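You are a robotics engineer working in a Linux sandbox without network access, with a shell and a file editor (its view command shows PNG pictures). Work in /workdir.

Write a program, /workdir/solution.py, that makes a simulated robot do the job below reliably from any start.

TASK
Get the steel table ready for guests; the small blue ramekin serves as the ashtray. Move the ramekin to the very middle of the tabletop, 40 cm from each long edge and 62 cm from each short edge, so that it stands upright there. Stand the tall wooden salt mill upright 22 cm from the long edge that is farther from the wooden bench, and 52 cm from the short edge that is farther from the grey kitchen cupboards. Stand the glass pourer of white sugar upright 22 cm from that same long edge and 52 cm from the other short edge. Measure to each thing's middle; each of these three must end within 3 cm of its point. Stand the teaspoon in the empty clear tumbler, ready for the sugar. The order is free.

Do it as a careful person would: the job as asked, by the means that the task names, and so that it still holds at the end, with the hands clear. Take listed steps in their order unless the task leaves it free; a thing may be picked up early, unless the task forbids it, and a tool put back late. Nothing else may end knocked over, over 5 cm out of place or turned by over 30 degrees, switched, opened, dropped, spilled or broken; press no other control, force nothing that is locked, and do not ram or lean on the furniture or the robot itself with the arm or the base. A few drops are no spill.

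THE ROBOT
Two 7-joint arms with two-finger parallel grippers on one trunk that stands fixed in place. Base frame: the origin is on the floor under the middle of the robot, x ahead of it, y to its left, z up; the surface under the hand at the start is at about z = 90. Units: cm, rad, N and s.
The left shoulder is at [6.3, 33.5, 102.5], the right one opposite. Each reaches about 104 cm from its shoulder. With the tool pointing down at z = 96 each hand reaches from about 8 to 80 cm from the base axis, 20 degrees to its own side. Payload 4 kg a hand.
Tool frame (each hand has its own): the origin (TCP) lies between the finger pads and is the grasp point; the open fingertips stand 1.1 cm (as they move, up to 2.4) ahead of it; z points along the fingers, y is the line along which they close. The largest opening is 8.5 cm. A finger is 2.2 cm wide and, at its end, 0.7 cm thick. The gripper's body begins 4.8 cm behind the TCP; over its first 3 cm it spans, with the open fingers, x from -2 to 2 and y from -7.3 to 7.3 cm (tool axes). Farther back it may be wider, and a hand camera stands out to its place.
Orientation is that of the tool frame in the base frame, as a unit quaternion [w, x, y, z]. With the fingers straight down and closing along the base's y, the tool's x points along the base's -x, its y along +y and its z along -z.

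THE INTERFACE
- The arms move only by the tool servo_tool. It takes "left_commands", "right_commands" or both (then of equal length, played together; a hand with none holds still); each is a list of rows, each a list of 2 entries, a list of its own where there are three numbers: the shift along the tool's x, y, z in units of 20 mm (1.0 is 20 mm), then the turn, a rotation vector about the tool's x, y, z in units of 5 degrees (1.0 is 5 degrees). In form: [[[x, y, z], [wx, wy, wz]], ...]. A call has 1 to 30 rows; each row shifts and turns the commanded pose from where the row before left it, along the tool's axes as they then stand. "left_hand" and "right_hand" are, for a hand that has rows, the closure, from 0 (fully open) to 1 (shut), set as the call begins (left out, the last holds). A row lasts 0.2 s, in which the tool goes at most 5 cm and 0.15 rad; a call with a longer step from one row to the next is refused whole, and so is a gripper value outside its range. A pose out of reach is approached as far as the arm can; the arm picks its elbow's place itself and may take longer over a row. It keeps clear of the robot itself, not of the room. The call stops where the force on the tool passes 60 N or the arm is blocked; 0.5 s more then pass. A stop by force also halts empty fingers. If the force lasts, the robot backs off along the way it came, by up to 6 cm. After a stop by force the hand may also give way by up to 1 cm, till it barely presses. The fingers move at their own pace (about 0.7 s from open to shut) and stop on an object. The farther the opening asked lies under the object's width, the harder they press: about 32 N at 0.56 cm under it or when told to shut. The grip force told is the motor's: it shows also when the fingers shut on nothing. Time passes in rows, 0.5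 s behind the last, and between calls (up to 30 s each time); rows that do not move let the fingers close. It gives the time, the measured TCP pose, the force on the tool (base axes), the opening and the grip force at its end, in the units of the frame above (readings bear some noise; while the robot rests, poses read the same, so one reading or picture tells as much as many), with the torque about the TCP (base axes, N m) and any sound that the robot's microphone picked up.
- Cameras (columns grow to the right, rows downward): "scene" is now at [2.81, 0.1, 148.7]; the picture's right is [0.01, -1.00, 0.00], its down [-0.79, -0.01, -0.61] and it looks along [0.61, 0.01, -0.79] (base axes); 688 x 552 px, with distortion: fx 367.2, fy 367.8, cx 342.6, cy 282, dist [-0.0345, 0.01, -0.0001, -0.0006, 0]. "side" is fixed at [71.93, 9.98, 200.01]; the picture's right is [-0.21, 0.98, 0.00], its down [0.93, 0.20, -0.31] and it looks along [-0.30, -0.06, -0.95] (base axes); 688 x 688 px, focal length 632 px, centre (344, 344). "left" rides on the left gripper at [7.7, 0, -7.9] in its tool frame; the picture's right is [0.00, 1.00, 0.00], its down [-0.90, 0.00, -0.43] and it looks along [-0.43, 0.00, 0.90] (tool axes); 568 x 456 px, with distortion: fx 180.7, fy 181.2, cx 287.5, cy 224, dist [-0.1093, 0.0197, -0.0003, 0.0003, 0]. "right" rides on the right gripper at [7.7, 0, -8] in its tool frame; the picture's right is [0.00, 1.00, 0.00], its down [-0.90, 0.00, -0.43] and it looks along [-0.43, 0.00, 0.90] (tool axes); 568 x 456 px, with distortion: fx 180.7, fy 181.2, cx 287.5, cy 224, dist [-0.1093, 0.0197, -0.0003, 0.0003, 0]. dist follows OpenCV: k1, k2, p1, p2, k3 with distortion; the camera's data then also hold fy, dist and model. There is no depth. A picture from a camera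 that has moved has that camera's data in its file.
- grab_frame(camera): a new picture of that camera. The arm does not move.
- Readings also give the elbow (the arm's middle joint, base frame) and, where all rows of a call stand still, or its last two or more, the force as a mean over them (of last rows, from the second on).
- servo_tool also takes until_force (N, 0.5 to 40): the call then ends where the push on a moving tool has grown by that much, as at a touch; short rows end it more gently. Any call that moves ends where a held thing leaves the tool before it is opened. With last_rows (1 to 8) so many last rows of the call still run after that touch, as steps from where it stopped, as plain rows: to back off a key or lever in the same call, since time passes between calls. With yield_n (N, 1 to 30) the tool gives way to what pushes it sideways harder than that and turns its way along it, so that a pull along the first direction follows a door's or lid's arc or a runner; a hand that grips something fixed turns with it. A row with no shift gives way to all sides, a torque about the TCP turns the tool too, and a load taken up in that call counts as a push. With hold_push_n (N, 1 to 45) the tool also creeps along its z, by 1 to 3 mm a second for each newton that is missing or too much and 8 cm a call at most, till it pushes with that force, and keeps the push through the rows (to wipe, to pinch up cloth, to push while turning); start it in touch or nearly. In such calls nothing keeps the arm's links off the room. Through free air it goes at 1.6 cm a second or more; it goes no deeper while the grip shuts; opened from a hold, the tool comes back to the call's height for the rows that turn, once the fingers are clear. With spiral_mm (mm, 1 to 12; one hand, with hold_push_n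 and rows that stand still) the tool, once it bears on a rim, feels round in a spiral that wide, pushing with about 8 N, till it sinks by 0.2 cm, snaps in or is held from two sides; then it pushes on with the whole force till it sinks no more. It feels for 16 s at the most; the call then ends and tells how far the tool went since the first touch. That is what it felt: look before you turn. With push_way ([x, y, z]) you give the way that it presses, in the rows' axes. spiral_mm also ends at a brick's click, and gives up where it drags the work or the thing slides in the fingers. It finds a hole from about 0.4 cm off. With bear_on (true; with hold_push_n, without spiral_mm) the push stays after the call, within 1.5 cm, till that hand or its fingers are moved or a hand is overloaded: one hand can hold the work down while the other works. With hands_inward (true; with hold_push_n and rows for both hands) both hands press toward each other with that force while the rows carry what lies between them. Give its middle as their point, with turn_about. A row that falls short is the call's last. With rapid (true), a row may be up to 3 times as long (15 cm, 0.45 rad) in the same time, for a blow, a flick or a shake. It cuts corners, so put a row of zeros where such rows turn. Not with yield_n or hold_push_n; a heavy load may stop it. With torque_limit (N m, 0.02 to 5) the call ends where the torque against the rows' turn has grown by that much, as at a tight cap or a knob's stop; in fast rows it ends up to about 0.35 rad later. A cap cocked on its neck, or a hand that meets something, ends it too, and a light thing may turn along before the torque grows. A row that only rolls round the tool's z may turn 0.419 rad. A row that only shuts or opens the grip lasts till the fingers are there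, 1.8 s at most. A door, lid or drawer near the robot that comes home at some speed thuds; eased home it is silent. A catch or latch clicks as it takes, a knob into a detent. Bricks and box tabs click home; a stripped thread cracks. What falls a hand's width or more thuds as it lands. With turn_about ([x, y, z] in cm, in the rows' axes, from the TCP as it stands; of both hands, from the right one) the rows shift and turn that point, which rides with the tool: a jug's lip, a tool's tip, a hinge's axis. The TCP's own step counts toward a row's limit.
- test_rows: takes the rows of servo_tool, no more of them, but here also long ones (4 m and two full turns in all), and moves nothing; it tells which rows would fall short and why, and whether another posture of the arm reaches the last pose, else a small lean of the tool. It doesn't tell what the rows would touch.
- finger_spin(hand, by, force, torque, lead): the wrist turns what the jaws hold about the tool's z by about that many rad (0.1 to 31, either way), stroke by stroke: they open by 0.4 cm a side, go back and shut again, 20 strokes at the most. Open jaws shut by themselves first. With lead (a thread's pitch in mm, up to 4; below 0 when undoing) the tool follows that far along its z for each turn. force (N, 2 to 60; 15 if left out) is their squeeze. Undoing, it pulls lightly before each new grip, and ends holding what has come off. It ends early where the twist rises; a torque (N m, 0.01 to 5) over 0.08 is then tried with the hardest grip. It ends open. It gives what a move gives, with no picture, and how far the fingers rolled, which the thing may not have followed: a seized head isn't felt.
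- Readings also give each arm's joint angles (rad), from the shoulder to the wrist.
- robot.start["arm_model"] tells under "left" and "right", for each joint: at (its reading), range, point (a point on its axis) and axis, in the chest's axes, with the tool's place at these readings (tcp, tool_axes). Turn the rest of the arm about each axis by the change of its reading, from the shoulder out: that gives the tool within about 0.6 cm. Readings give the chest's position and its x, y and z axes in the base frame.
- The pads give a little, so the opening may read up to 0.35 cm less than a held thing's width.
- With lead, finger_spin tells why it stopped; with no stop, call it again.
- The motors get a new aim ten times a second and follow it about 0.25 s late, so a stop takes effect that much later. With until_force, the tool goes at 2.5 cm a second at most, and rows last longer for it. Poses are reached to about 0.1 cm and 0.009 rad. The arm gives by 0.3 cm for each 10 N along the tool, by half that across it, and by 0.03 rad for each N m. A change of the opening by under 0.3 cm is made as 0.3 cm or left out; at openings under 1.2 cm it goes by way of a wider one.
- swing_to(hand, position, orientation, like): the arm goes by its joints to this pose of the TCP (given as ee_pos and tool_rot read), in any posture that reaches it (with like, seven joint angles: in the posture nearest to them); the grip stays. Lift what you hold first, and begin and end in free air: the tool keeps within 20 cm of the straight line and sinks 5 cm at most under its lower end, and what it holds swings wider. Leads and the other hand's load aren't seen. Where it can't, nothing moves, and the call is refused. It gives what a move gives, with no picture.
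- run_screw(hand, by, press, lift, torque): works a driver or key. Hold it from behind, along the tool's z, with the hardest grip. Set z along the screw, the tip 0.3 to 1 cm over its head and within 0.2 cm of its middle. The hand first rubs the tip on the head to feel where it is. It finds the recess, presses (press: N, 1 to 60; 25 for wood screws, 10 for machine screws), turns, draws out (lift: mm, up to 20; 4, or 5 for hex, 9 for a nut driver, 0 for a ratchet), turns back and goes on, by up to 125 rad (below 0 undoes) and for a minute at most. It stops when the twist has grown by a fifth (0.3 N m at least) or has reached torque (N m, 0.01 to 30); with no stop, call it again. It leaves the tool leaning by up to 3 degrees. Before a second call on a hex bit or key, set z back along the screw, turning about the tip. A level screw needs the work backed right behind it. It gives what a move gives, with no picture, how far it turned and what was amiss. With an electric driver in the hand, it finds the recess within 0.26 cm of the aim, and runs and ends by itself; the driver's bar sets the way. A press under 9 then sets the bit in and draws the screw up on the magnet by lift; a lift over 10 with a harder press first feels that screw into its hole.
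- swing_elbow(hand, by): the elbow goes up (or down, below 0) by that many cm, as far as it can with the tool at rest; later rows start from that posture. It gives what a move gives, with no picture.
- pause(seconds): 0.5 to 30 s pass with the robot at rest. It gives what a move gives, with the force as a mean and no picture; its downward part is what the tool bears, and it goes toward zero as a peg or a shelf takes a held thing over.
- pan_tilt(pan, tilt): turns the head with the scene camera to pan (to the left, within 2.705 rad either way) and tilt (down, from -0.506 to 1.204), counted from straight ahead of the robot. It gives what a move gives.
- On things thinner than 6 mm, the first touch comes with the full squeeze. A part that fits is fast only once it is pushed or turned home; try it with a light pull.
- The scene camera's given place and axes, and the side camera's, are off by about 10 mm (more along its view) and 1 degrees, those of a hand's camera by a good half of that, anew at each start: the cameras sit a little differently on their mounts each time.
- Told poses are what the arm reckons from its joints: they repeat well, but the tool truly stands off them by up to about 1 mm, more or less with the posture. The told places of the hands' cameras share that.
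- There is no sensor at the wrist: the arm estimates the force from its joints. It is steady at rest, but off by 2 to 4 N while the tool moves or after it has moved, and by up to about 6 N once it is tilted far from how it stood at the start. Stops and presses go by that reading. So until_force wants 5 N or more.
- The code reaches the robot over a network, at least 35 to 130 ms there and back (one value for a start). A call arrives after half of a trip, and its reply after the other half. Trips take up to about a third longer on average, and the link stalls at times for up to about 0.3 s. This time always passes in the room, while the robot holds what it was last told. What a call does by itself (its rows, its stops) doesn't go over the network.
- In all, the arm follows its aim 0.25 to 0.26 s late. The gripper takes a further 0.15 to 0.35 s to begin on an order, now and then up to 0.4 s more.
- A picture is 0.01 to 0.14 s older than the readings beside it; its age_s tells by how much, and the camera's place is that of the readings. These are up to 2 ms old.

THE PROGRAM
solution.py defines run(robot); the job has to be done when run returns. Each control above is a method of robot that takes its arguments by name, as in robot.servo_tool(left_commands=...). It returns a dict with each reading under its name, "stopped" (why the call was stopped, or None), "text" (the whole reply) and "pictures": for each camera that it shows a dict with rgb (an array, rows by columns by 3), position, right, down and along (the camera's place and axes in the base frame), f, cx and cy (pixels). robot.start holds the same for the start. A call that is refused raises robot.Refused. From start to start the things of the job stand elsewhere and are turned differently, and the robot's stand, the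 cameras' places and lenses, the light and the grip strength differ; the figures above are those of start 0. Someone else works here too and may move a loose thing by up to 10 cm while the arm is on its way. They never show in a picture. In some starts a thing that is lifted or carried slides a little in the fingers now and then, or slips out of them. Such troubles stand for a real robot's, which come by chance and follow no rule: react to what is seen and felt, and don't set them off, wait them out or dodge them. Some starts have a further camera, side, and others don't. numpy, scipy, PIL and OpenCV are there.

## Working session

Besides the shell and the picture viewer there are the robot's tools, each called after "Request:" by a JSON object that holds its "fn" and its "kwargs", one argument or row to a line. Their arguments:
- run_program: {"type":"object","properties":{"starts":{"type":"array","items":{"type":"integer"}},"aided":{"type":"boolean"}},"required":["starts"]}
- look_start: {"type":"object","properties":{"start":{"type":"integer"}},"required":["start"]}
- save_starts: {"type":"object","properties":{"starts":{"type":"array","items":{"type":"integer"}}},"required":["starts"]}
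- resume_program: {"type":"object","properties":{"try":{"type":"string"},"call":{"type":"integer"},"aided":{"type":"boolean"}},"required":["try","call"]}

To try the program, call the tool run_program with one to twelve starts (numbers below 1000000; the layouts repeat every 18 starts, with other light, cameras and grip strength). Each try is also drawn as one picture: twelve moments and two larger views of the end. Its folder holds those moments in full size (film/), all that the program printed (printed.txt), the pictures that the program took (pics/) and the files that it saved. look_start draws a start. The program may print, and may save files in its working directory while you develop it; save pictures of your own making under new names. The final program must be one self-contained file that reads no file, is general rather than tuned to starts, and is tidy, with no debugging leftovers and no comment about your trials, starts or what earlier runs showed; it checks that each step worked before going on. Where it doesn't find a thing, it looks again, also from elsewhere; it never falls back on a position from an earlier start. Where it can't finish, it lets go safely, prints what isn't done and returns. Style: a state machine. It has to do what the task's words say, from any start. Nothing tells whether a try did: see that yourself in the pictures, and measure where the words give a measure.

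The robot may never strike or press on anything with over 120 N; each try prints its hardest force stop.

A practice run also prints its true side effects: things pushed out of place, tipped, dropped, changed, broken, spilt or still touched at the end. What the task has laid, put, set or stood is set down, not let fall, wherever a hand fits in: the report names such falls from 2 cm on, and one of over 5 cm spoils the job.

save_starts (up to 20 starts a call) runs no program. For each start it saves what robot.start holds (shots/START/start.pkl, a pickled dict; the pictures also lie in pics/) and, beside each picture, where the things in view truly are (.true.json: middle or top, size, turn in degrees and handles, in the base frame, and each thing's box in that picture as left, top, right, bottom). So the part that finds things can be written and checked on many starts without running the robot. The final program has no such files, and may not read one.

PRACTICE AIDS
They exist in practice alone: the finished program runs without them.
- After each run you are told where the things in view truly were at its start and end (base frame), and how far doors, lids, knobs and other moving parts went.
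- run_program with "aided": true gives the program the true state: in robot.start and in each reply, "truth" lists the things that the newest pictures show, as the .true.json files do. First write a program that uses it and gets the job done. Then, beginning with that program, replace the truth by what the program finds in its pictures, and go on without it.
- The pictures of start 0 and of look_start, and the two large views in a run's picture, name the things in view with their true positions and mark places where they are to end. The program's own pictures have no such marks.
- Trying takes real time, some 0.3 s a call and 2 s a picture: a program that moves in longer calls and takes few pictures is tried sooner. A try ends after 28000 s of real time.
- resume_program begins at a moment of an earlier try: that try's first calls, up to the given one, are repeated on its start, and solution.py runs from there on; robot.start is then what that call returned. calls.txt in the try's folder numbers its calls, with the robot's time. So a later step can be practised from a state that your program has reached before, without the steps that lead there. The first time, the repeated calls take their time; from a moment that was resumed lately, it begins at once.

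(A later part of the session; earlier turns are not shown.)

```bash
cd /workdir; ls dev; wc -l dev/p*.py; cat dev/build.sh; cat dev/p0_head.py dev/p1_camera.py
```

```text
at.py
base.py
build.sh
crop.py
data.py
debug.py
held.py
old
p0_head.py
p1_camera.py
p2_things.py
p3_arms.py
p4_plan.py
p5_job.py
replay.py
t_clut.py
t_edge.py
t_find.py
t_plan.py
t_prof.py
t_shape.py
t_slide.py
t_spoon.py
t_table.py
tail.py
   26 dev/p0_head.py
  274 dev/p1_camera.py
  342 dev/p2_things.py
  148 dev/p3_arms.py
  259 dev/p4_plan.py
  377 dev/p5_job.py
 1426 total
#!/bin/bash
cd /workdir/dev
cat p0_head.py p1_camera.py p2_things.py p3_arms.py p4_plan.py p5_job.py > ../solution.py
if [ "$1" = final ]; then python3 strip.py; else cat debug.py >> ../solution.py; fi
python3 -m py_compile ../solution.py
"""Lays the steel table: ramekin, salt mill and sugar pourer to their points, the teaspoon into the tumbler.

The robot stands at the long edge that is farther from the bench, with the cupboards to its right.
Lengths are in cm and angles in rad. A pose is (x, y, z, yaw, pitch) of a frame whose x axis heads toward yaw and
rises by pitch. For a hand that axis points to its camera's side, so its pitch leans the fingers from straight down
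toward that heading. For a thing it runs from the foot to the top, or from the spoon's handle to its bowl.
"""
import itertools
import math
from dataclasses import dataclass
from enum import Enum, auto

import cv2
import numpy as np
from scipy import ndimage
from scipy.optimize import least_squares
from scipy.spatial.transform import Rotation

MILL, RAMEKIN, POURER, TUMBLER, SPOON = "salt mill", "ramekin", "sugar pourer", "tumbler", "teaspoon"
TABLE_HALF = np.array([40.0, 62.0])
GOALS = {RAMEKIN: (0.0, 0.0), MILL: (22 - 40.0, 62 - 52.0), POURER: (22 - 40.0, 52 - 62.0)}  # from the table's middle
SURFACE_Z = 90.0
WIDE_OPEN = 8.5
UP = np.array([0.0, 0.0, 1.0])


# ---------------------------------------------------------------- geometry

def unit(vectors):
    return vectors / np.maximum(np.linalg.norm(vectors, axis=-1, keepdims=True), 1e-9)


def heading(angle):
    return np.stack([np.cos(angle), np.sin(angle), np.zeros_like(angle)], -1)


def wrap(angle):
    return (angle + math.pi) % (2 * math.pi) - math.pi


def full_circle(count):
    return np.linspace(0, 2 * math.pi, count, endpoint=False)


def grid_of(*axes):
    """Every combination of the given values, as rows."""
    return np.stack(np.meshgrid(*axes, indexing="ij"), -1).reshape(-1, len(axes))


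def axes_of(poses):
    """Rotation matrices of poses."""
    ahead, pitch = heading(poses[..., 3]), poses[..., 4:5]
    x, z = np.cos(pitch) * ahead + np.sin(pitch) * UP, np.sin(pitch) * ahead - np.cos(pitch) * UP
    return np.stack([x, np.cross(z, x), z], -1)


def placed(points, poses):
    """Base-frame places of points that are given in the frames of poses."""
    return poses[..., None, :3] + points[:, :3] @ np.swapaxes(axes_of(poses), -1, -2)


def shifted(pose, offset):
    return np.concatenate([pose[:3] + offset, pose[3:]])


def backed_off(pose, distance):
    return shifted(pose, -distance * axes_of(pose)[:, 2])


# ---------------------------------------------------------------- cameras

MOUNT_SPREAD = np.array([0.7, 0.7, 1.2, 0.014, 0.014, 0.014])


class View:
    """One picture with its camera; `mounts` holds the estimated mounting error of each camera."""

    def __init__(self, camera, picture, mounts, opening=WIDE_OPEN):
        self.camera, self.mounts = camera, mounts
        self.rgb = np.asarray(picture["rgb"])[..., :3].astype(np.float32)
        self.told_place = np.array(picture["position"], float)
        axes = np.array([picture[k] for k in ("right", "down", "along")], float).T
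        self.told_axes = Rotation.from_matrix(axes).as_matrix()
        self.focal = np.array([picture["f"], picture.get("fy", picture["f"])], float)
        self.centre = np.array([picture["cx"], picture["cy"]], float)
        self.dist = np.array(picture.get("dist", np.zeros(5)), float)
        self.usable = np.zeros(self.rgb.shape[:2], np.float32)
        self.usable[3:-3, 3:-3] = 1
        if camera != "scene":
            outline = gripper_outline(opening) * self.focal + self.centre
            cv2.fillPoly(self.usable, [np.round(outline).astype(np.int32)], 0)

    def pose(self, mount=None):
        mount = self.mounts[self.camera] if mount is None else mount
        return (self.told_place + self.told_axes @ mount[:3],
                self.told_axes @ Rotation.from_rotvec(mount[3:]).as_matrix())

    def project(self, points, mount=None):
        """Pixels of base-frame points; those behind or far beside the lens land outside the picture."""
        place, axes = self.pose(mount)
        local = (points - place.astype(points.dtype)) @ axes.astype(points.dtype)
        depth = np.maximum(local[..., 2], 1e-3)
        x, y = np.clip(local[..., 0] / depth, -4, 4), np.clip(local[..., 1] / depth, -4, 4)
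        k1, k2, p1, p2, k3 = (float(k) for k in self.dist)
        r2 = x * x + y * y
        radial = 1 + r2 * (k1 + r2 * (k2 + r2 * k3))
        u = x * radial + 2 * p1 * x * y + p2 * (r2 + 2 * x * x)
        v = y * radial + p1 * (r2 + 2 * y * y) + 2 * p2 * x * y
        u = np.where(local[..., 2] > 1, u, 99)
        return np.stack([u * float(self.focal[0]) + float(self.centre[0]),
                         v * float(self.focal[1]) + float(self.centre[1])], -1)

    def bearings(self, pixels):
        """Unit rays through pixels, in the camera's own axes."""
        matrix = np.array([[self.focal[0], 0, self.centre[0]], [0, self.focal[1], self.centre[1]], [0, 0, 1]])
        flat = cv2.undistortPointsIter(np.reshape(pixels, (-1, 1, 2)).astype(float), matrix, self.dist, None, None,
                                       (cv2.TERM_CRITERIA_COUNT, 30, 0)).reshape(-1, 2)
        return unit(np.column_stack([flat, np.ones(len(flat))]))

    def sees(self, pixels):
        return sample(self.usable, pixels) > 0.99


def gripper_outline(opening):
    """What a hand's own gripper covers in its camera, in focal lengths from the picture's centre."""
    gap, tip = opening / 24.4, 0.03 + 0.07 * (opening / WIDE_OPEN) ** 2
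    half = np.array([(max(gap - 0.09, 0), 0.56), (max(gap - 0.09, 0), tip), (gap + 0.17, tip), (gap + 0.33, tip + 0.23),
                     (gap + 0.6, tip + 0.3), (1.7, 1.1), (1.7, 1.4)])
    return np.concatenate([half, half[::-1] * [-1, 1]])


def sample(image, pixels):
    """Values of an image at fractional pixels of any array shape; zero outside."""
    flat = pixels.reshape(-1, 2).astype(np.float32)
    count = len(flat)
    grid = np.pad(flat, ((0, -count % 512), (0, 0))).reshape(-1, 512, 2)
    values = cv2.remap(image, grid, None, cv2.INTER_LINEAR, borderMode=cv2.BORDER_CONSTANT)
    return values.reshape((-1,) + image.shape[2:])[:count].reshape(pixels.shape[:-1] + image.shape[2:])


# ---------------------------------------------------------------- the table

class Table:
    """The tabletop's frame: x runs from the robot's long edge to the far one, y to the robot's left."""

    def __init__(self, x, y, yaw, z):
        self.middle, self.yaw, self.z = np.array([x, y, z]), yaw, z
        self.axes = Rotation.from_rotvec([0, 0, yaw]).as_matrix()

    def to_base(self, points):
        return np.asarray(points) @ self.axes.T + self.middle

    def to_table(self, points):
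        return (np.asarray(points) - self.middle) @ self.axes

    def margin(self, points):
        """How far points lie inside the tabletop's edge."""
        return np.min(TABLE_HALF - np.abs(self.to_table(points)[..., :2]), -1)


def table_border(spacing):
    """Points along the four edges in the table's frame, with their outward normals."""
    points, normals = [], []
    for across in (0, 1):
        along = np.arange(3 - TABLE_HALF[1 - across], TABLE_HALF[1 - across] - 2.9, spacing)
        for sign in (-1, 1):
            edge, normal = np.zeros((2, len(along), 3))
            edge[:, across], edge[:, 1 - across], normal[:, across] = sign * TABLE_HALF[across], along, sign
            points.append(edge)
            normals.append(normal)
    return np.concatenate(points), np.concatenate(normals)


def steel_map(view):
    """High on bright bare steel, low on wood, plants and shade."""
    red, blue = view.rgb[..., 0], view.rgb[..., 2]
    return cv2.GaussianBlur(blue - np.maximum(red - blue, 0), (0, 0), 0.7)


def guess_table(view):
    """The rectangle of the tabletop's size that is brightest inside against outside."""
    xs, ys = np.arange(-30.0, 190), np.arange(-130.0, 131)
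    grid = np.stack(np.meshgrid(xs, ys, [SURFACE_Z], indexing="ij"), -1)[:, :, 0]
    pixels = view.project(grid)
    plan, seen = sample(steel_map(view), pixels), view.sees(pixels)
    plan = np.where(seen, plan - np.percentile(plan[seen], 65), 0).astype(np.float32)
    offsets = np.stack(np.meshgrid(np.arange(-80.0, 81), np.arange(-80.0, 81), [0.0], indexing="ij"), -1)[:, :, 0]
    best = None
    for yaw in np.radians(np.arange(-30, 31, 1.5)):
        depth = Table(0, 0, yaw, 0).margin(offsets)
        kernel = np.where(np.abs(depth) < 6, np.clip(depth / 2, -1, 1), 0).astype(np.float32)
        score = cv2.filter2D(plan, -1, kernel, borderType=cv2.BORDER_CONSTANT)
        i, j = np.unravel_index(score.argmax(), score.shape)
        if best is None or score[i, j] > best[0]:
            best = score[i, j], Table(xs[i], ys[j], yaw, SURFACE_Z)
    return best[1]


def find_border(view, steel, table, reach):
    """Where the table's edges run in a picture, searched `reach` pixels round where they are expected."""
    points, outward = table_border(1.5)
    pixels = view.project(table.to_base(points))
    tangent = unit(view.project(table.to_base(points + 0.3 * np.cross(UP, outward))) - pixels)
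    normal = tangent[:, ::-1] * [1, -1]
    normal *= np.sign(np.sum(normal * (view.project(table.to_base(points + 0.3 * outward)) - pixels), -1))[:, None]
    steps = np.arange(-reach - 2, reach + 2.1, 0.5)
    lines = pixels[:, None] + steps[:, None] * normal[:, None]
    profile = np.mean([sample(steel, lines + side * tangent[:, None]) for side in (-1.5, 0, 1.5)], 0)
    drop = profile[:, :-4] - profile[:, 4:]
    inner, outer = (sample(view.rgb, lines + side * normal[:, None])[:, 2:-2] for side in (-2.5, 2.5))
    warmer = (outer - inner) @ np.array([1.0, 0.0, -1.0])
    darker = outer.sum(-1) < 0.5 * inner.sum(-1)
    rows, peak = np.arange(len(drop)), np.where((warmer > 15) | darker, drop, 0)[:, 1:-1].argmax(1) + 1
    before, top, after = (drop[rows, peak + k] for k in (-1, 0, 1))
    shift = steps[peak + 2] + 0.25 * np.clip((after - before) / np.maximum(2 * top - before - after, 1e-3), -1, 1)
    good = view.sees(lines).all(1) & (top > 20) & (top >= np.maximum(before, after)) & (np.abs(shift) < reach)
    return points[good], (pixels + shift[:, None] * normal)[good], normal[good]


def plan_picture(view, grid):
    """A view laid flat on a plane, with even contrast, and the mask of what it covers well."""
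    pixels = view.project(grid)
    grey = cv2.GaussianBlur(sample(view.rgb.mean(-1), pixels), (0, 0), 1.0)
    detail = grey - cv2.GaussianBlur(grey, (0, 0), 5)
    flat = 128 + 50 * detail / np.sqrt(cv2.GaussianBlur(detail ** 2, (0, 0), 6) + 9)
    steep = unit(view.pose()[0] - grid)[..., 2] > 0.45
    covered = cv2.erode((view.sees(pixels) & steep).astype(np.uint8), np.ones((21, 21), np.uint8))
    return np.clip(flat, 0, 255).astype(np.uint8), covered


def match_views(views, table):
    """Pairs of rays to the same marks on the floor and on the table, for every two views."""
    pairs = []
    for height, cell, half in ((0.0, 0.8, (170, 200)), (table.z + 2, 0.3, TABLE_HALF - 2)):
        xs, ys = (np.arange(-h, h, cell) + c for h, c in zip(half, table.middle))
        grid = np.stack(np.meshgrid(xs, ys, [height], indexing="ij"), -1)[:, :, 0].astype(np.float32)
        plans = [plan_picture(view, grid) for view in views]
        for i, j in itertools.combinations(range(len(views)), 2):
            (first, first_mask), (second, second_mask) = plans[i], plans[j]
            corners = cv2.goodFeaturesToTrack(first, 400, 0.05, 9, mask=first_mask & second_mask, blockSize=9)
            if corners is None:
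                continue
            tracked, status, _ = cv2.calcOpticalFlowPyrLK(first, second, corners, None, winSize=(19, 19), maxLevel=1)
            patch = np.stack(np.meshgrid(np.arange(-9, 10), np.arange(-9, 10)), -1).reshape(-1, 2)
            looks = [sample(image, spots + patch) - 128.0 for image, spots in ((first, corners), (second, tracked))]
            alike = (np.sum(unit(looks[0]) * unit(looks[1]), -1) > 0.75) & (status[:, 0] > 0)
            if alike.sum() >= 5:
                rays = [view.bearings(view.project(sample(grid, spots[alike, 0])))
                        for view, spots in ((views[i], corners), (views[j], tracked))]
                pairs.append((views[i], views[j], *rays))
    return pairs


def soften(misses, scale):
    """Residuals whose squares form the Cauchy loss."""
    return np.sign(misses) * scale * np.sqrt(np.log1p((misses / scale) ** 2))


def ray_misses(first, second, first_rays, second_rays, mounts):
    """By how many pixels, about, the paired rays of two views pass each other."""
    (a_place, a_axes), (b_place, b_axes) = (view.pose(mounts[view.camera]) for view in (first, second))
    a, b, baseline = first_rays @ a_axes.T, second_rays @ b_axes.T, unit(b_place - a_place)
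    a_side, b_side = np.cross(baseline, a), np.cross(baseline, b)
    slack = np.sum(b_side ** 2, -1) / first.focal[0] ** 2 + np.sum(a_side ** 2, -1) / second.focal[0] ** 2
    return np.sum(a_side * b, -1) / np.sqrt(slack + 1e-12)


def fit_table(views, table, mounts):
    """Fits the table's place and the cameras' mounting errors together to the edges in all views.

    Updates `mounts`; returns the table and whether the edges confirm it."""
    cameras = sorted(mounts)
    steel, pairs = [steel_map(view) for view in views], []
    state = np.concatenate([[*table.middle[:2], table.yaw, table.z]] + [mounts[c] for c in cameras])
    spread = np.concatenate([MOUNT_SPREAD * (1.0 if c == "scene" else 0.6) for c in cameras])

    def unpack(values):
        return Table(*values[:4]), dict(zip(cameras, values[4:].reshape(-1, 6)))

    def misses(values, found):
        trial, trial_mounts = unpack(values)
        return np.concatenate([
            np.sum((view.project(trial.to_base(points), trial_mounts[view.camera]) - pixels) * normal, -1)
            for view, (points, pixels, normal) in zip(views, found)])

    def cost(values, found, scale):
        marks = np.concatenate([[0.0]] + [ray_misses(*pair, unpack(values)[1]) for pair in pairs])
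        return np.concatenate([soften(misses(values, found), scale) / 5.0, soften(marks, scale) / 0.7,
                               values[4:] / spread, [(values[3] - SURFACE_Z) / 0.15]])

    for reach, scale in ((20, 4.0), (10, 2.0), (4, 0.8), (3, 0.5)):
        found = [find_border(view, image, table, reach) for view, image in zip(views, steel)]
        if reach == 4:
            pairs = match_views(views, table)
        state = least_squares(cost, state, args=(found, scale), x_scale="jac", max_nfev=25).x
        table, fitted = unpack(state)
        mounts.update(fitted)
    on_edge = np.concatenate([points for points, _, _ in found])[np.abs(misses(state, found)) < 1]
    support = [np.sum(on_edge[:, k] * sign > TABLE_HALF[k] - 0.1) for k in (0, 1) for sign in (-1, 1)]
    return table, sorted(support)[1] >= 20 and min(support) >= 5
```

```bash
cd /workdir; cat dev/p2_things.py
```

```text
# ---------------------------------------------------------------- the things

@dataclass(frozen=True)
class Shape:
    """A thing's size, and its outline as (height, radius) pairs from its foot up."""
    height: float
    radius: float
    wall: tuple
    rims: tuple = ()
    seams: tuple = ()
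    head: tuple = ()
    wall_weight: float = 1.0
    least_score: float = 0.5


SHAPES = {
    MILL: Shape(18.0, 2.8, wall=((0.3, 2.6), (12.5, 2.3)), seams=((0.3, 2.6),), head=(15.3, 2.35), least_score=0.45),
    RAMEKIN: Shape(4.6, 4.5, wall=((0.2, 4.2), (4.4, 4.5)), rims=((4.6, 4.4), (4.6, 4.15)), seams=((0.0, 4.1),)),
    POURER: Shape(13.5, 3.4, wall=((0.3, 3.25), (10.5, 2.9)), rims=((12.85, 2.7),), seams=((11.7, 2.75), (0.7, 3.2)),
                  least_score=0.52),
    TUMBLER: Shape(9.2, 4.0, wall=((0.3, 3.35), (9.2, 4.05)), rims=((9.25, 3.8),), seams=((0.2, 3.3),),
                   wall_weight=0.3),
    SPOON: Shape(14.0, 0.9, wall=((0.0, 0.5), (11.5, 1.4)), rims=((14.0, 0.6),), least_score=0.44),
}
SPOON_BOWL = (4.6, 2.35, 1.4)  # its middle along the spoon, half its length, half its width
SPOON_ARCH = ((-7, -1, 2, 7), (0.3, -0.3, -0.1, -0.3))
TUMBLER_BOTTOM = 1.1


@dataclass(frozen=True)
class Sighting:
    """The pose of a thing's middle, and how well a picture showed it there."""
    pose: np.ndarray
    score: float = 0.0

    @property
    def xy(self):
        return self.pose[:2]

    @property
    def lying(self):
        return abs(self.pose[4]) < 0.7


def best_of(sightings):
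    return max(sightings, key=lambda sighting: sighting.score, default=Sighting(np.zeros(5)))


def resting_poses(name, spots, yaws, table, lying=False):
    """The poses of a thing that stands or lies on the table, at each spot with each heading."""
    shape = SHAPES[name]
    height, pitch = (shape.radius - 0.2, 0.0) if lying or name == SPOON else (shape.height / 2, math.pi / 2)
    rest = grid_of([table.z + height], yaws, [pitch])
    return np.hstack([np.repeat(np.reshape(spots, (-1, 2)), len(rest), 0), np.tile(rest, (np.size(spots) // 2, 1))])


def spoon_in_tumbler(tumbler, table, yaws, slants, tip_outs, tip_asides):
    """Poses of the spoon with its tip on the tumbler's bottom, that far off the middle, slanting from upright."""
    yaw, slant, out, aside = grid_of(yaws, slants, tip_outs, tip_asides).T
    tips = (np.append(tumbler.xy, table.z + TUMBLER_BOTTOM)
            + out[:, None] * heading(yaw) + aside[:, None] * heading(yaw + math.pi / 2))
    poses = np.column_stack([tips, yaw, slant - math.pi / 2])
    poses[:, :3] -= SHAPES[SPOON].height / 2 * axes_of(poses)[..., 0]
    return poses


def hull_points(name, pose):
    shape = SHAPES[name]
    circles = shape.wall + shape.rims + (((shape.head[0] + 1, shape.head[1]),) if shape.head else ())
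    return placed(np.array([(z - shape.height / 2, r * math.cos(turn), r * math.sin(turn))
                            for z, r in circles for turn in full_circle(16)]), pose)


def body_distance(name, pose, points):
    """The distance of points from a thing, taken as a cylinder."""
    shape, local = SHAPES[name], (points - pose[:3]) @ axes_of(pose)
    out, over = np.hypot(local[..., 1], local[..., 2]) - shape.radius, np.abs(local[..., 0]) - shape.height / 2
    return np.hypot(np.maximum(out, 0), np.maximum(over, 0)) + np.minimum(np.maximum(out, over), 0)


class Evidence:
    """Edge and colour maps of one view, which outlines are matched against."""

    def __init__(self, view, table):
        self.view = view
        self.eye = view.pose()[0].astype(np.float32)
        pixels = view.project(table.to_base(grid_of(np.arange(-38.0, 0), np.arange(-55.0, 56), [0.0])))
        pixels = pixels[view.sees(pixels)]
        pixels = pixels if len(pixels) > 50 else np.argwhere(view.usable > 0)[::97, ::-1]

        smooth = cv2.GaussianBlur(view.rgb, (0, 0), 0.7)
        detail = smooth - cv2.GaussianBlur(view.rgb, (0, 0), 4)
        dx, dy = (cv2.Scharr(detail, -1, *order) / 32 for order in ((1, 0), (0, 1)))
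        xx, yy, xy = (cv2.GaussianBlur((a * b).mean(-1), (0, 0), 0.7) for a, b in ((dx, dx), (dy, dy), (dx, dy)))
        energy = xx + yy
        floor = 6 * np.percentile(sample(energy, pixels), 40) + 4
        self.edges = np.dstack([yy - xx, -2 * xy]) / (energy + floor)[..., None].astype(np.float32)
        self.faint = np.dstack([yy - xx, -2 * xy]) / (energy + 0.2 * floor)[..., None].astype(np.float32)
        self.busy = cv2.GaussianBlur(energy / (energy + 60), (0, 0), 1.5)
        self.grey = smooth.mean(-1)
        self.grain = float(math.sqrt(floor))

        logs = np.log(smooth + 12)
        red, green, blue = np.moveaxis(logs - np.median(sample(logs, pixels), 0), -1, 0)
        self.blue = np.clip((blue - red - 0.12) / 0.2, 0, 1)
        self.wood = np.clip((red - blue - 0.2) / 0.15, 0, 1) * np.clip((red - green - 0.06) / 0.06, 0, 1)
        leaf = np.clip((green - np.maximum(red, blue) - 0.1) / 0.1, 0, 1)
        self.coloured = np.maximum.reduce([self.blue, self.wood, leaf])
        self.open = view.usable.copy()

    def hide(self, points):
        """Leaves out what lies behind a body, given by points on its hull."""
        pixels = self.view.project(points)
        if np.abs(pixels).max() < 2000:
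            hull = cv2.convexHull(np.round(pixels).astype(np.int32))
            cv2.fillConvexPoly(self.open, hull, 0)
            cv2.polylines(self.open, [hull], True, 0, 5)

    def hide_balls(self, balls):
        """Leaves out what lies behind balls, given as rows of (x, y, z, radius)."""
        corners = unit(grid_of(*[(-1.0, 0.0, 1.0)] * 3))
        for ball in balls:
            self.hide(ball[:3] + ball[3] * corners)

    def edge_sums(self, edges, points, tangents, weights):
        """Weighted edge agreement along outlines, and the weight that is in sight."""
        pixels = self.view.project(points)
        way = unit(self.view.project(points + 0.2 * tangents) - pixels)
        found = sample(edges, pixels)
        agree = found[..., 0] * (way[..., 0] ** 2 - way[..., 1] ** 2) + found[..., 1] * 2 * way[..., 0] * way[..., 1]
        shown = weights * sample(self.open, pixels)
        return np.sum(agree * shown, -1), np.sum(shown, -1)

    def mean(self, image, points):
        pixels = self.view.project(points)
        shown = sample(self.open, pixels)
        return np.sum(sample(image, pixels) * shown, -1) / (np.sum(shown, -1) + 0.5)


def score_round(name, evidence, poses):
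    """How well a round thing at each pose explains a view, and which share of it is in sight."""
    shape = SHAPES[name]
    axis = axes_of(poses)[:, None, :, 0].astype(np.float32)
    foot = poses[:, None, :3].astype(np.float32) - axis * np.float32(shape.height / 2)
    eye_height = np.sum((evidence.eye - foot) * axis, -1, keepdims=True)
    toward = evidence.eye - foot - eye_height * axis + np.float32(1e-3)
    eye_range, toward = np.linalg.norm(toward, axis=-1, keepdims=True), unit(toward)
    side = np.cross(axis, toward)
    (z0, r0), (z1, r1) = shape.wall
    slope = (r1 - r0) / (z1 - z0)
    grazing = (r0 + slope * (eye_height - z0)) / eye_range
    parts = []

    steps = np.linspace(0.06, 0.94, int(z1 - z0) + 2, dtype=np.float32)[:, None]
    heights, radii = z0 + steps * (z1 - z0), r0 + steps * (r1 - r0)
    cosine = np.clip(grazing, -1, 1)
    slant = eye_range / np.hypot(eye_range, eye_height - z1 / 2)
    for sign in (-1, 1):
        radial = cosine * toward + sign * np.sqrt(1 - cosine ** 2) * side
        points = foot + heights * axis + radii * radial
        weight = shape.wall_weight * slant * (np.abs(grazing) < 0.9) * np.ones_like(steps)
        parts.append((points, np.broadcast_to(axis + slope * radial, points.shape), weight))

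    turn = full_circle(24).astype(np.float32)[:, None]
    radial, tangent = np.cos(turn) * toward + np.sin(turn) * side, np.cos(turn) * side - np.sin(turn) * toward
    facing = np.cos(turn) > np.maximum(grazing, 0) + 0.1
    for z, r in shape.rims:
        parts.append((foot + z * axis + r * radial, tangent, (facing | (eye_height > z)) * np.float32(r / 3)))
    for z, r in shape.seams:
        parts.append((foot + z * axis + r * radial, tangent, facing * np.float32(shape.wall_weight * r / 4)))
    skin = [foot + heights * axis + radii * (math.cos(a) * toward + math.sin(a) * side) for a in (-0.6, 0, 0.6)]
    if shape.head:
        z, r = shape.head
        over = np.cross(unit(evidence.eye - foot - z * axis), side)
        radial, tangent = np.cos(turn) * over + np.sin(turn) * side, np.cos(turn) * side - np.sin(turn) * over
        parts.append((foot + z * axis + r * radial, tangent,
                      (np.sum(radial * axis, -1, keepdims=True) > -0.25) * np.float32(r / 3)))
        skin.append(foot + z * axis + 0.7 * r * radial)

    points, tangents, weights = (np.concatenate(column, 1) for column in zip(*parts))
    agree, shown = evidence.edge_sums(evidence.edges, points, tangents, weights[..., 0])
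    score, skin = agree / (shown + 1), np.concatenate(skin, 1)
    if name == MILL:
        score *= evidence.mean(evidence.wood, skin)
    elif name == RAMEKIN:
        score *= np.where(grazing[:, 0, 0] < 0.6, 0.4 + 0.6 * evidence.mean(evidence.blue, skin), 1.0)
    else:
        z, r = shape.rims[0]
        score *= 1 - evidence.mean(evidence.coloured, skin)
        score *= np.clip(0.3 + 1.5 * evidence.mean(evidence.busy, foot + z * axis + r * radial), 0, 1)
    return score, shown / np.maximum(weights.sum((1, 2)), 1e-3)


def score_spoon(evidence, poses):
    """The same for the spoon: a glittering oval bowl with a thin streak of a handle behind it."""
    def points(along, across):
        return placed(np.column_stack([along, across, np.interp(along, *SPOON_ARCH)]), poses).astype(np.float32)

    turn, (middle, length, width) = full_circle(20), SPOON_BOWL
    rim, around = (points(middle + (length + out) * np.cos(turn), (width + out) * np.sin(turn)) for out in (0, 1.6))
    agree, shown = evidence.edge_sums(evidence.edges, rim, unit(np.roll(rim, -1, 1) - np.roll(rim, 1, 1)), 1.0)
    bowl = np.maximum(agree / (shown + 1), 0) * np.clip(0.2 + 2 * evidence.mean(evidence.busy, rim), 0, 1)

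    along, width = np.linspace(-6.5, 1.5, 17), np.linspace(0.45, 0.25, 17)
    spine = points(along, 0 * width)
    way = unit(np.gradient(spine, axis=1))
    agree, handle_shown = sum(np.array(evidence.edge_sums(evidence.faint, points(along, k * width), way, 1.0))
                              for k in (-1, 1))
    flanks = np.maximum(*(evidence.mean(evidence.grey, points(along, k * (width + 0.3))) for k in (-1, 1)))
    ridge = np.maximum(evidence.mean(evidence.grey, spine) - flanks, 0)
    handle = 0.6 * np.maximum(agree / (handle_shown + 1), 0) + 0.4 * ridge / (ridge + 2 * evidence.grain)

    alone = 1 - evidence.mean(evidence.busy, around)
    plain = 1 - evidence.mean(evidence.coloured, np.concatenate([rim, spine], 1))
    share = np.minimum(shown / len(turn), 0.3 + handle_shown / (2 * len(along)))
    return np.sqrt(bowl * (handle + 0.02)) * alone * plain, share


def score_poses(name, evidence, poses):
    """The score of each pose; it fades where little of the thing would be in sight."""
    scores = [np.zeros(0)]
    for start in range(0, len(poses), 2000):
        some = poses[start:start + 2000]
        score, share = score_spoon(evidence, some) if name == SPOON else score_round(name, evidence, some)
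        scores.append(score * np.clip((share - 0.25) / 0.4, 0, 1))
    return np.concatenate(scores)


def best_pose(name, evidence, poses):
    scores = score_poses(name, evidence, poses)
    return Sighting(poses[scores.argmax()], float(scores.max()))


def refine(name, evidence, pose, step=0.4):
    """Climbs from a pose on the table to the best one near it."""
    best = Sighting(pose)
    moves = grid_of((0, -1, 1), (0, -1, 1), [0], (0, -0.15, 0.15) if best.lying else [0], [0])
    for _ in range(30):
        last, best = best, best_pose(name, evidence, best.pose + step * moves)
        if best.score <= last.score + 1e-6:
            step /= 2
        if step < 0.04:
            break
    return best


def search(name, evidence, spots, table, lying=False):
    """The best sighting of a thing whose middle, or the spoon's bowl, is near one of the spots."""
    lying = lying or name == SPOON
    if lying:
        probes = resting_poses(name, spots, [0.0], table, lying)[:, None, :3] + 1.2 * heading(full_circle(8))
        spots = spots[evidence.mean(evidence.wood if name == MILL else evidence.busy, probes) > 0.12]
    poses = resting_poses(name, spots, full_circle(36 if lying else 1), table, lying)
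    if name == SPOON:
        poses[:, :3] -= SPOON_BOWL[0] * heading(poses[:, 3])
    scores, found = score_poses(name, evidence, poses), []
    while len(found) < 6 and scores.max(initial=0) > 0.1:
        pose = poses[scores.argmax()]
        found.append(refine(name, evidence, pose, 0.3))
        near = np.linalg.norm(poses[:, :2] - pose[:2], axis=1) < 1.5
        scores[near & (np.abs(wrap(poses[:, 3] - pose[3])) < 0.4)] = 0
    return best_of(found)


def stereo_points(first, others, table):
    """Points on whatever rises from the table, where one view's marks agree with those of two views near it."""
    rows, columns = np.mgrid[:first.rgb.shape[0], :first.rgb.shape[1]]
    eye, axes = first.pose()
    rays = (first.bearings(np.dstack([columns, rows])) @ axes.T).reshape(rows.shape + (3,)).astype(np.float32)
    run = rays / np.maximum(-rays[..., 2:], 0.2)

    def detail(view):
        return cv2.GaussianBlur(view.rgb, (0, 0), 0.8) - cv2.GaussianBlur(view.rgb, (0, 0), 2.5)

    def pooled(a, b):
        return cv2.blur((a * b).mean(-1), (7, 7))

    marks, other_marks = detail(first), [detail(view) for view in others]
    strength = pooled(marks, marks)
    heights = np.arange(-3.0, 27, 0.75)
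    agreement = np.ones((len(heights),) + rows.shape, np.float32)
    for layer, height in zip(agreement, heights):
        points = eye.astype(np.float32) + run * np.float32(eye[2] - table.z - height)
        for view, image in zip(others, other_marks):
            pixels = view.project(points)
            seen = sample(image, pixels)
            alike = pooled(marks, seen) / np.sqrt((strength + 0.3) * (pooled(seen, seen) + 0.3))
            np.minimum(layer, alike * view.sees(pixels), out=layer)
    height = heights[agreement.argmax(0)]
    points = eye + run * (eye[2] - table.z - height)[..., None]
    steady = cv2.blur((np.abs(height - cv2.medianBlur(height.astype(np.float32), 5)) < 1).astype(np.float32), (5, 5))
    good = (agreement.max(0) > 0.75) & (steady > 0.7) & (height > 1.4) & (height < heights[-1]) & (first.usable > 0)
    leafy = first.rgb[..., 1] > 1.1 * np.maximum(first.rgb[..., 0], first.rgb[..., 2])
    over_table = table.margin(eye + run * (eye[2] - table.z)) > 2
    return points[good & (rays[..., 2] < -0.45) & (over_table | (leafy & (table.margin(points) > -height / 3)))]


class Clutter:
    """The distance to everything on the table that is not one of the job's things."""

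    def __init__(self, points, things, table):
        self.table = table
        for name, sighting in things.items():
            points = points[body_distance(name, sighting.pose, points) > 2.5]
        self.corner = np.append(-TABLE_HALF - 15, 0)
        counts = np.zeros(np.append(2 * TABLE_HALF + 31, 45).astype(int), np.float32)
        cells = self.cells(points)
        np.add.at(counts, cells, 1)
        solid = (counts > 0) & (ndimage.uniform_filter(counts, 3) * 27 > 25)
        labels, _ = ndimage.label(ndimage.binary_dilation(solid, iterations=1))
        solid &= np.bincount(labels[cells], minlength=labels.max() + 1)[labels] > 150
        solid = np.logical_or.accumulate(solid[..., ::-1], -1)[..., ::-1]
        self.heights = solid.sum(-1)
        self.field = ndimage.distance_transform_edt(~solid) if solid.any() else np.full(solid.shape, 99.0)

    def cells(self, points):
        index = np.round(self.table.to_table(points) - self.corner).astype(int)
        return tuple(np.moveaxis(np.clip(index, 0, np.append(2 * TABLE_HALF + 30, 44).astype(int)), -1, 0))

    def distance(self, points):
        return self.field[self.cells(points)]


class Likeness:
    """How a held thing looks in the hand's own camera, to tell later whether it still sits that way."""

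    def __init__(self, view, hull):
        region = np.zeros(view.usable.shape, np.uint8)
        cv2.fillConvexPoly(region, cv2.convexHull(np.round(view.project(hull)).astype(np.int32)), 1)
        self.region = (cv2.dilate(region, np.ones((7, 7))) > 0) & (view.usable > 0)
        self.edges = self.edges_in(view)

    def edges_in(self, view):
        smooth = cv2.GaussianBlur(np.log(view.rgb + 20), (0, 0), 1.2)
        dx, dy = (cv2.Scharr(smooth, -1, *order)[self.region] / 32 for order in ((1, 0), (0, 1)))
        xx, yy, xy = ((a * b).mean(-1) for a, b in ((dx, dx), (dy, dy), (dx, dy)))
        return unit((np.array([xx - yy, 2 * xy]) / (xx + yy + 0.03 ** 2)).ravel())

    def match(self, view):
        return float(self.edges @ self.edges_in(view))
```

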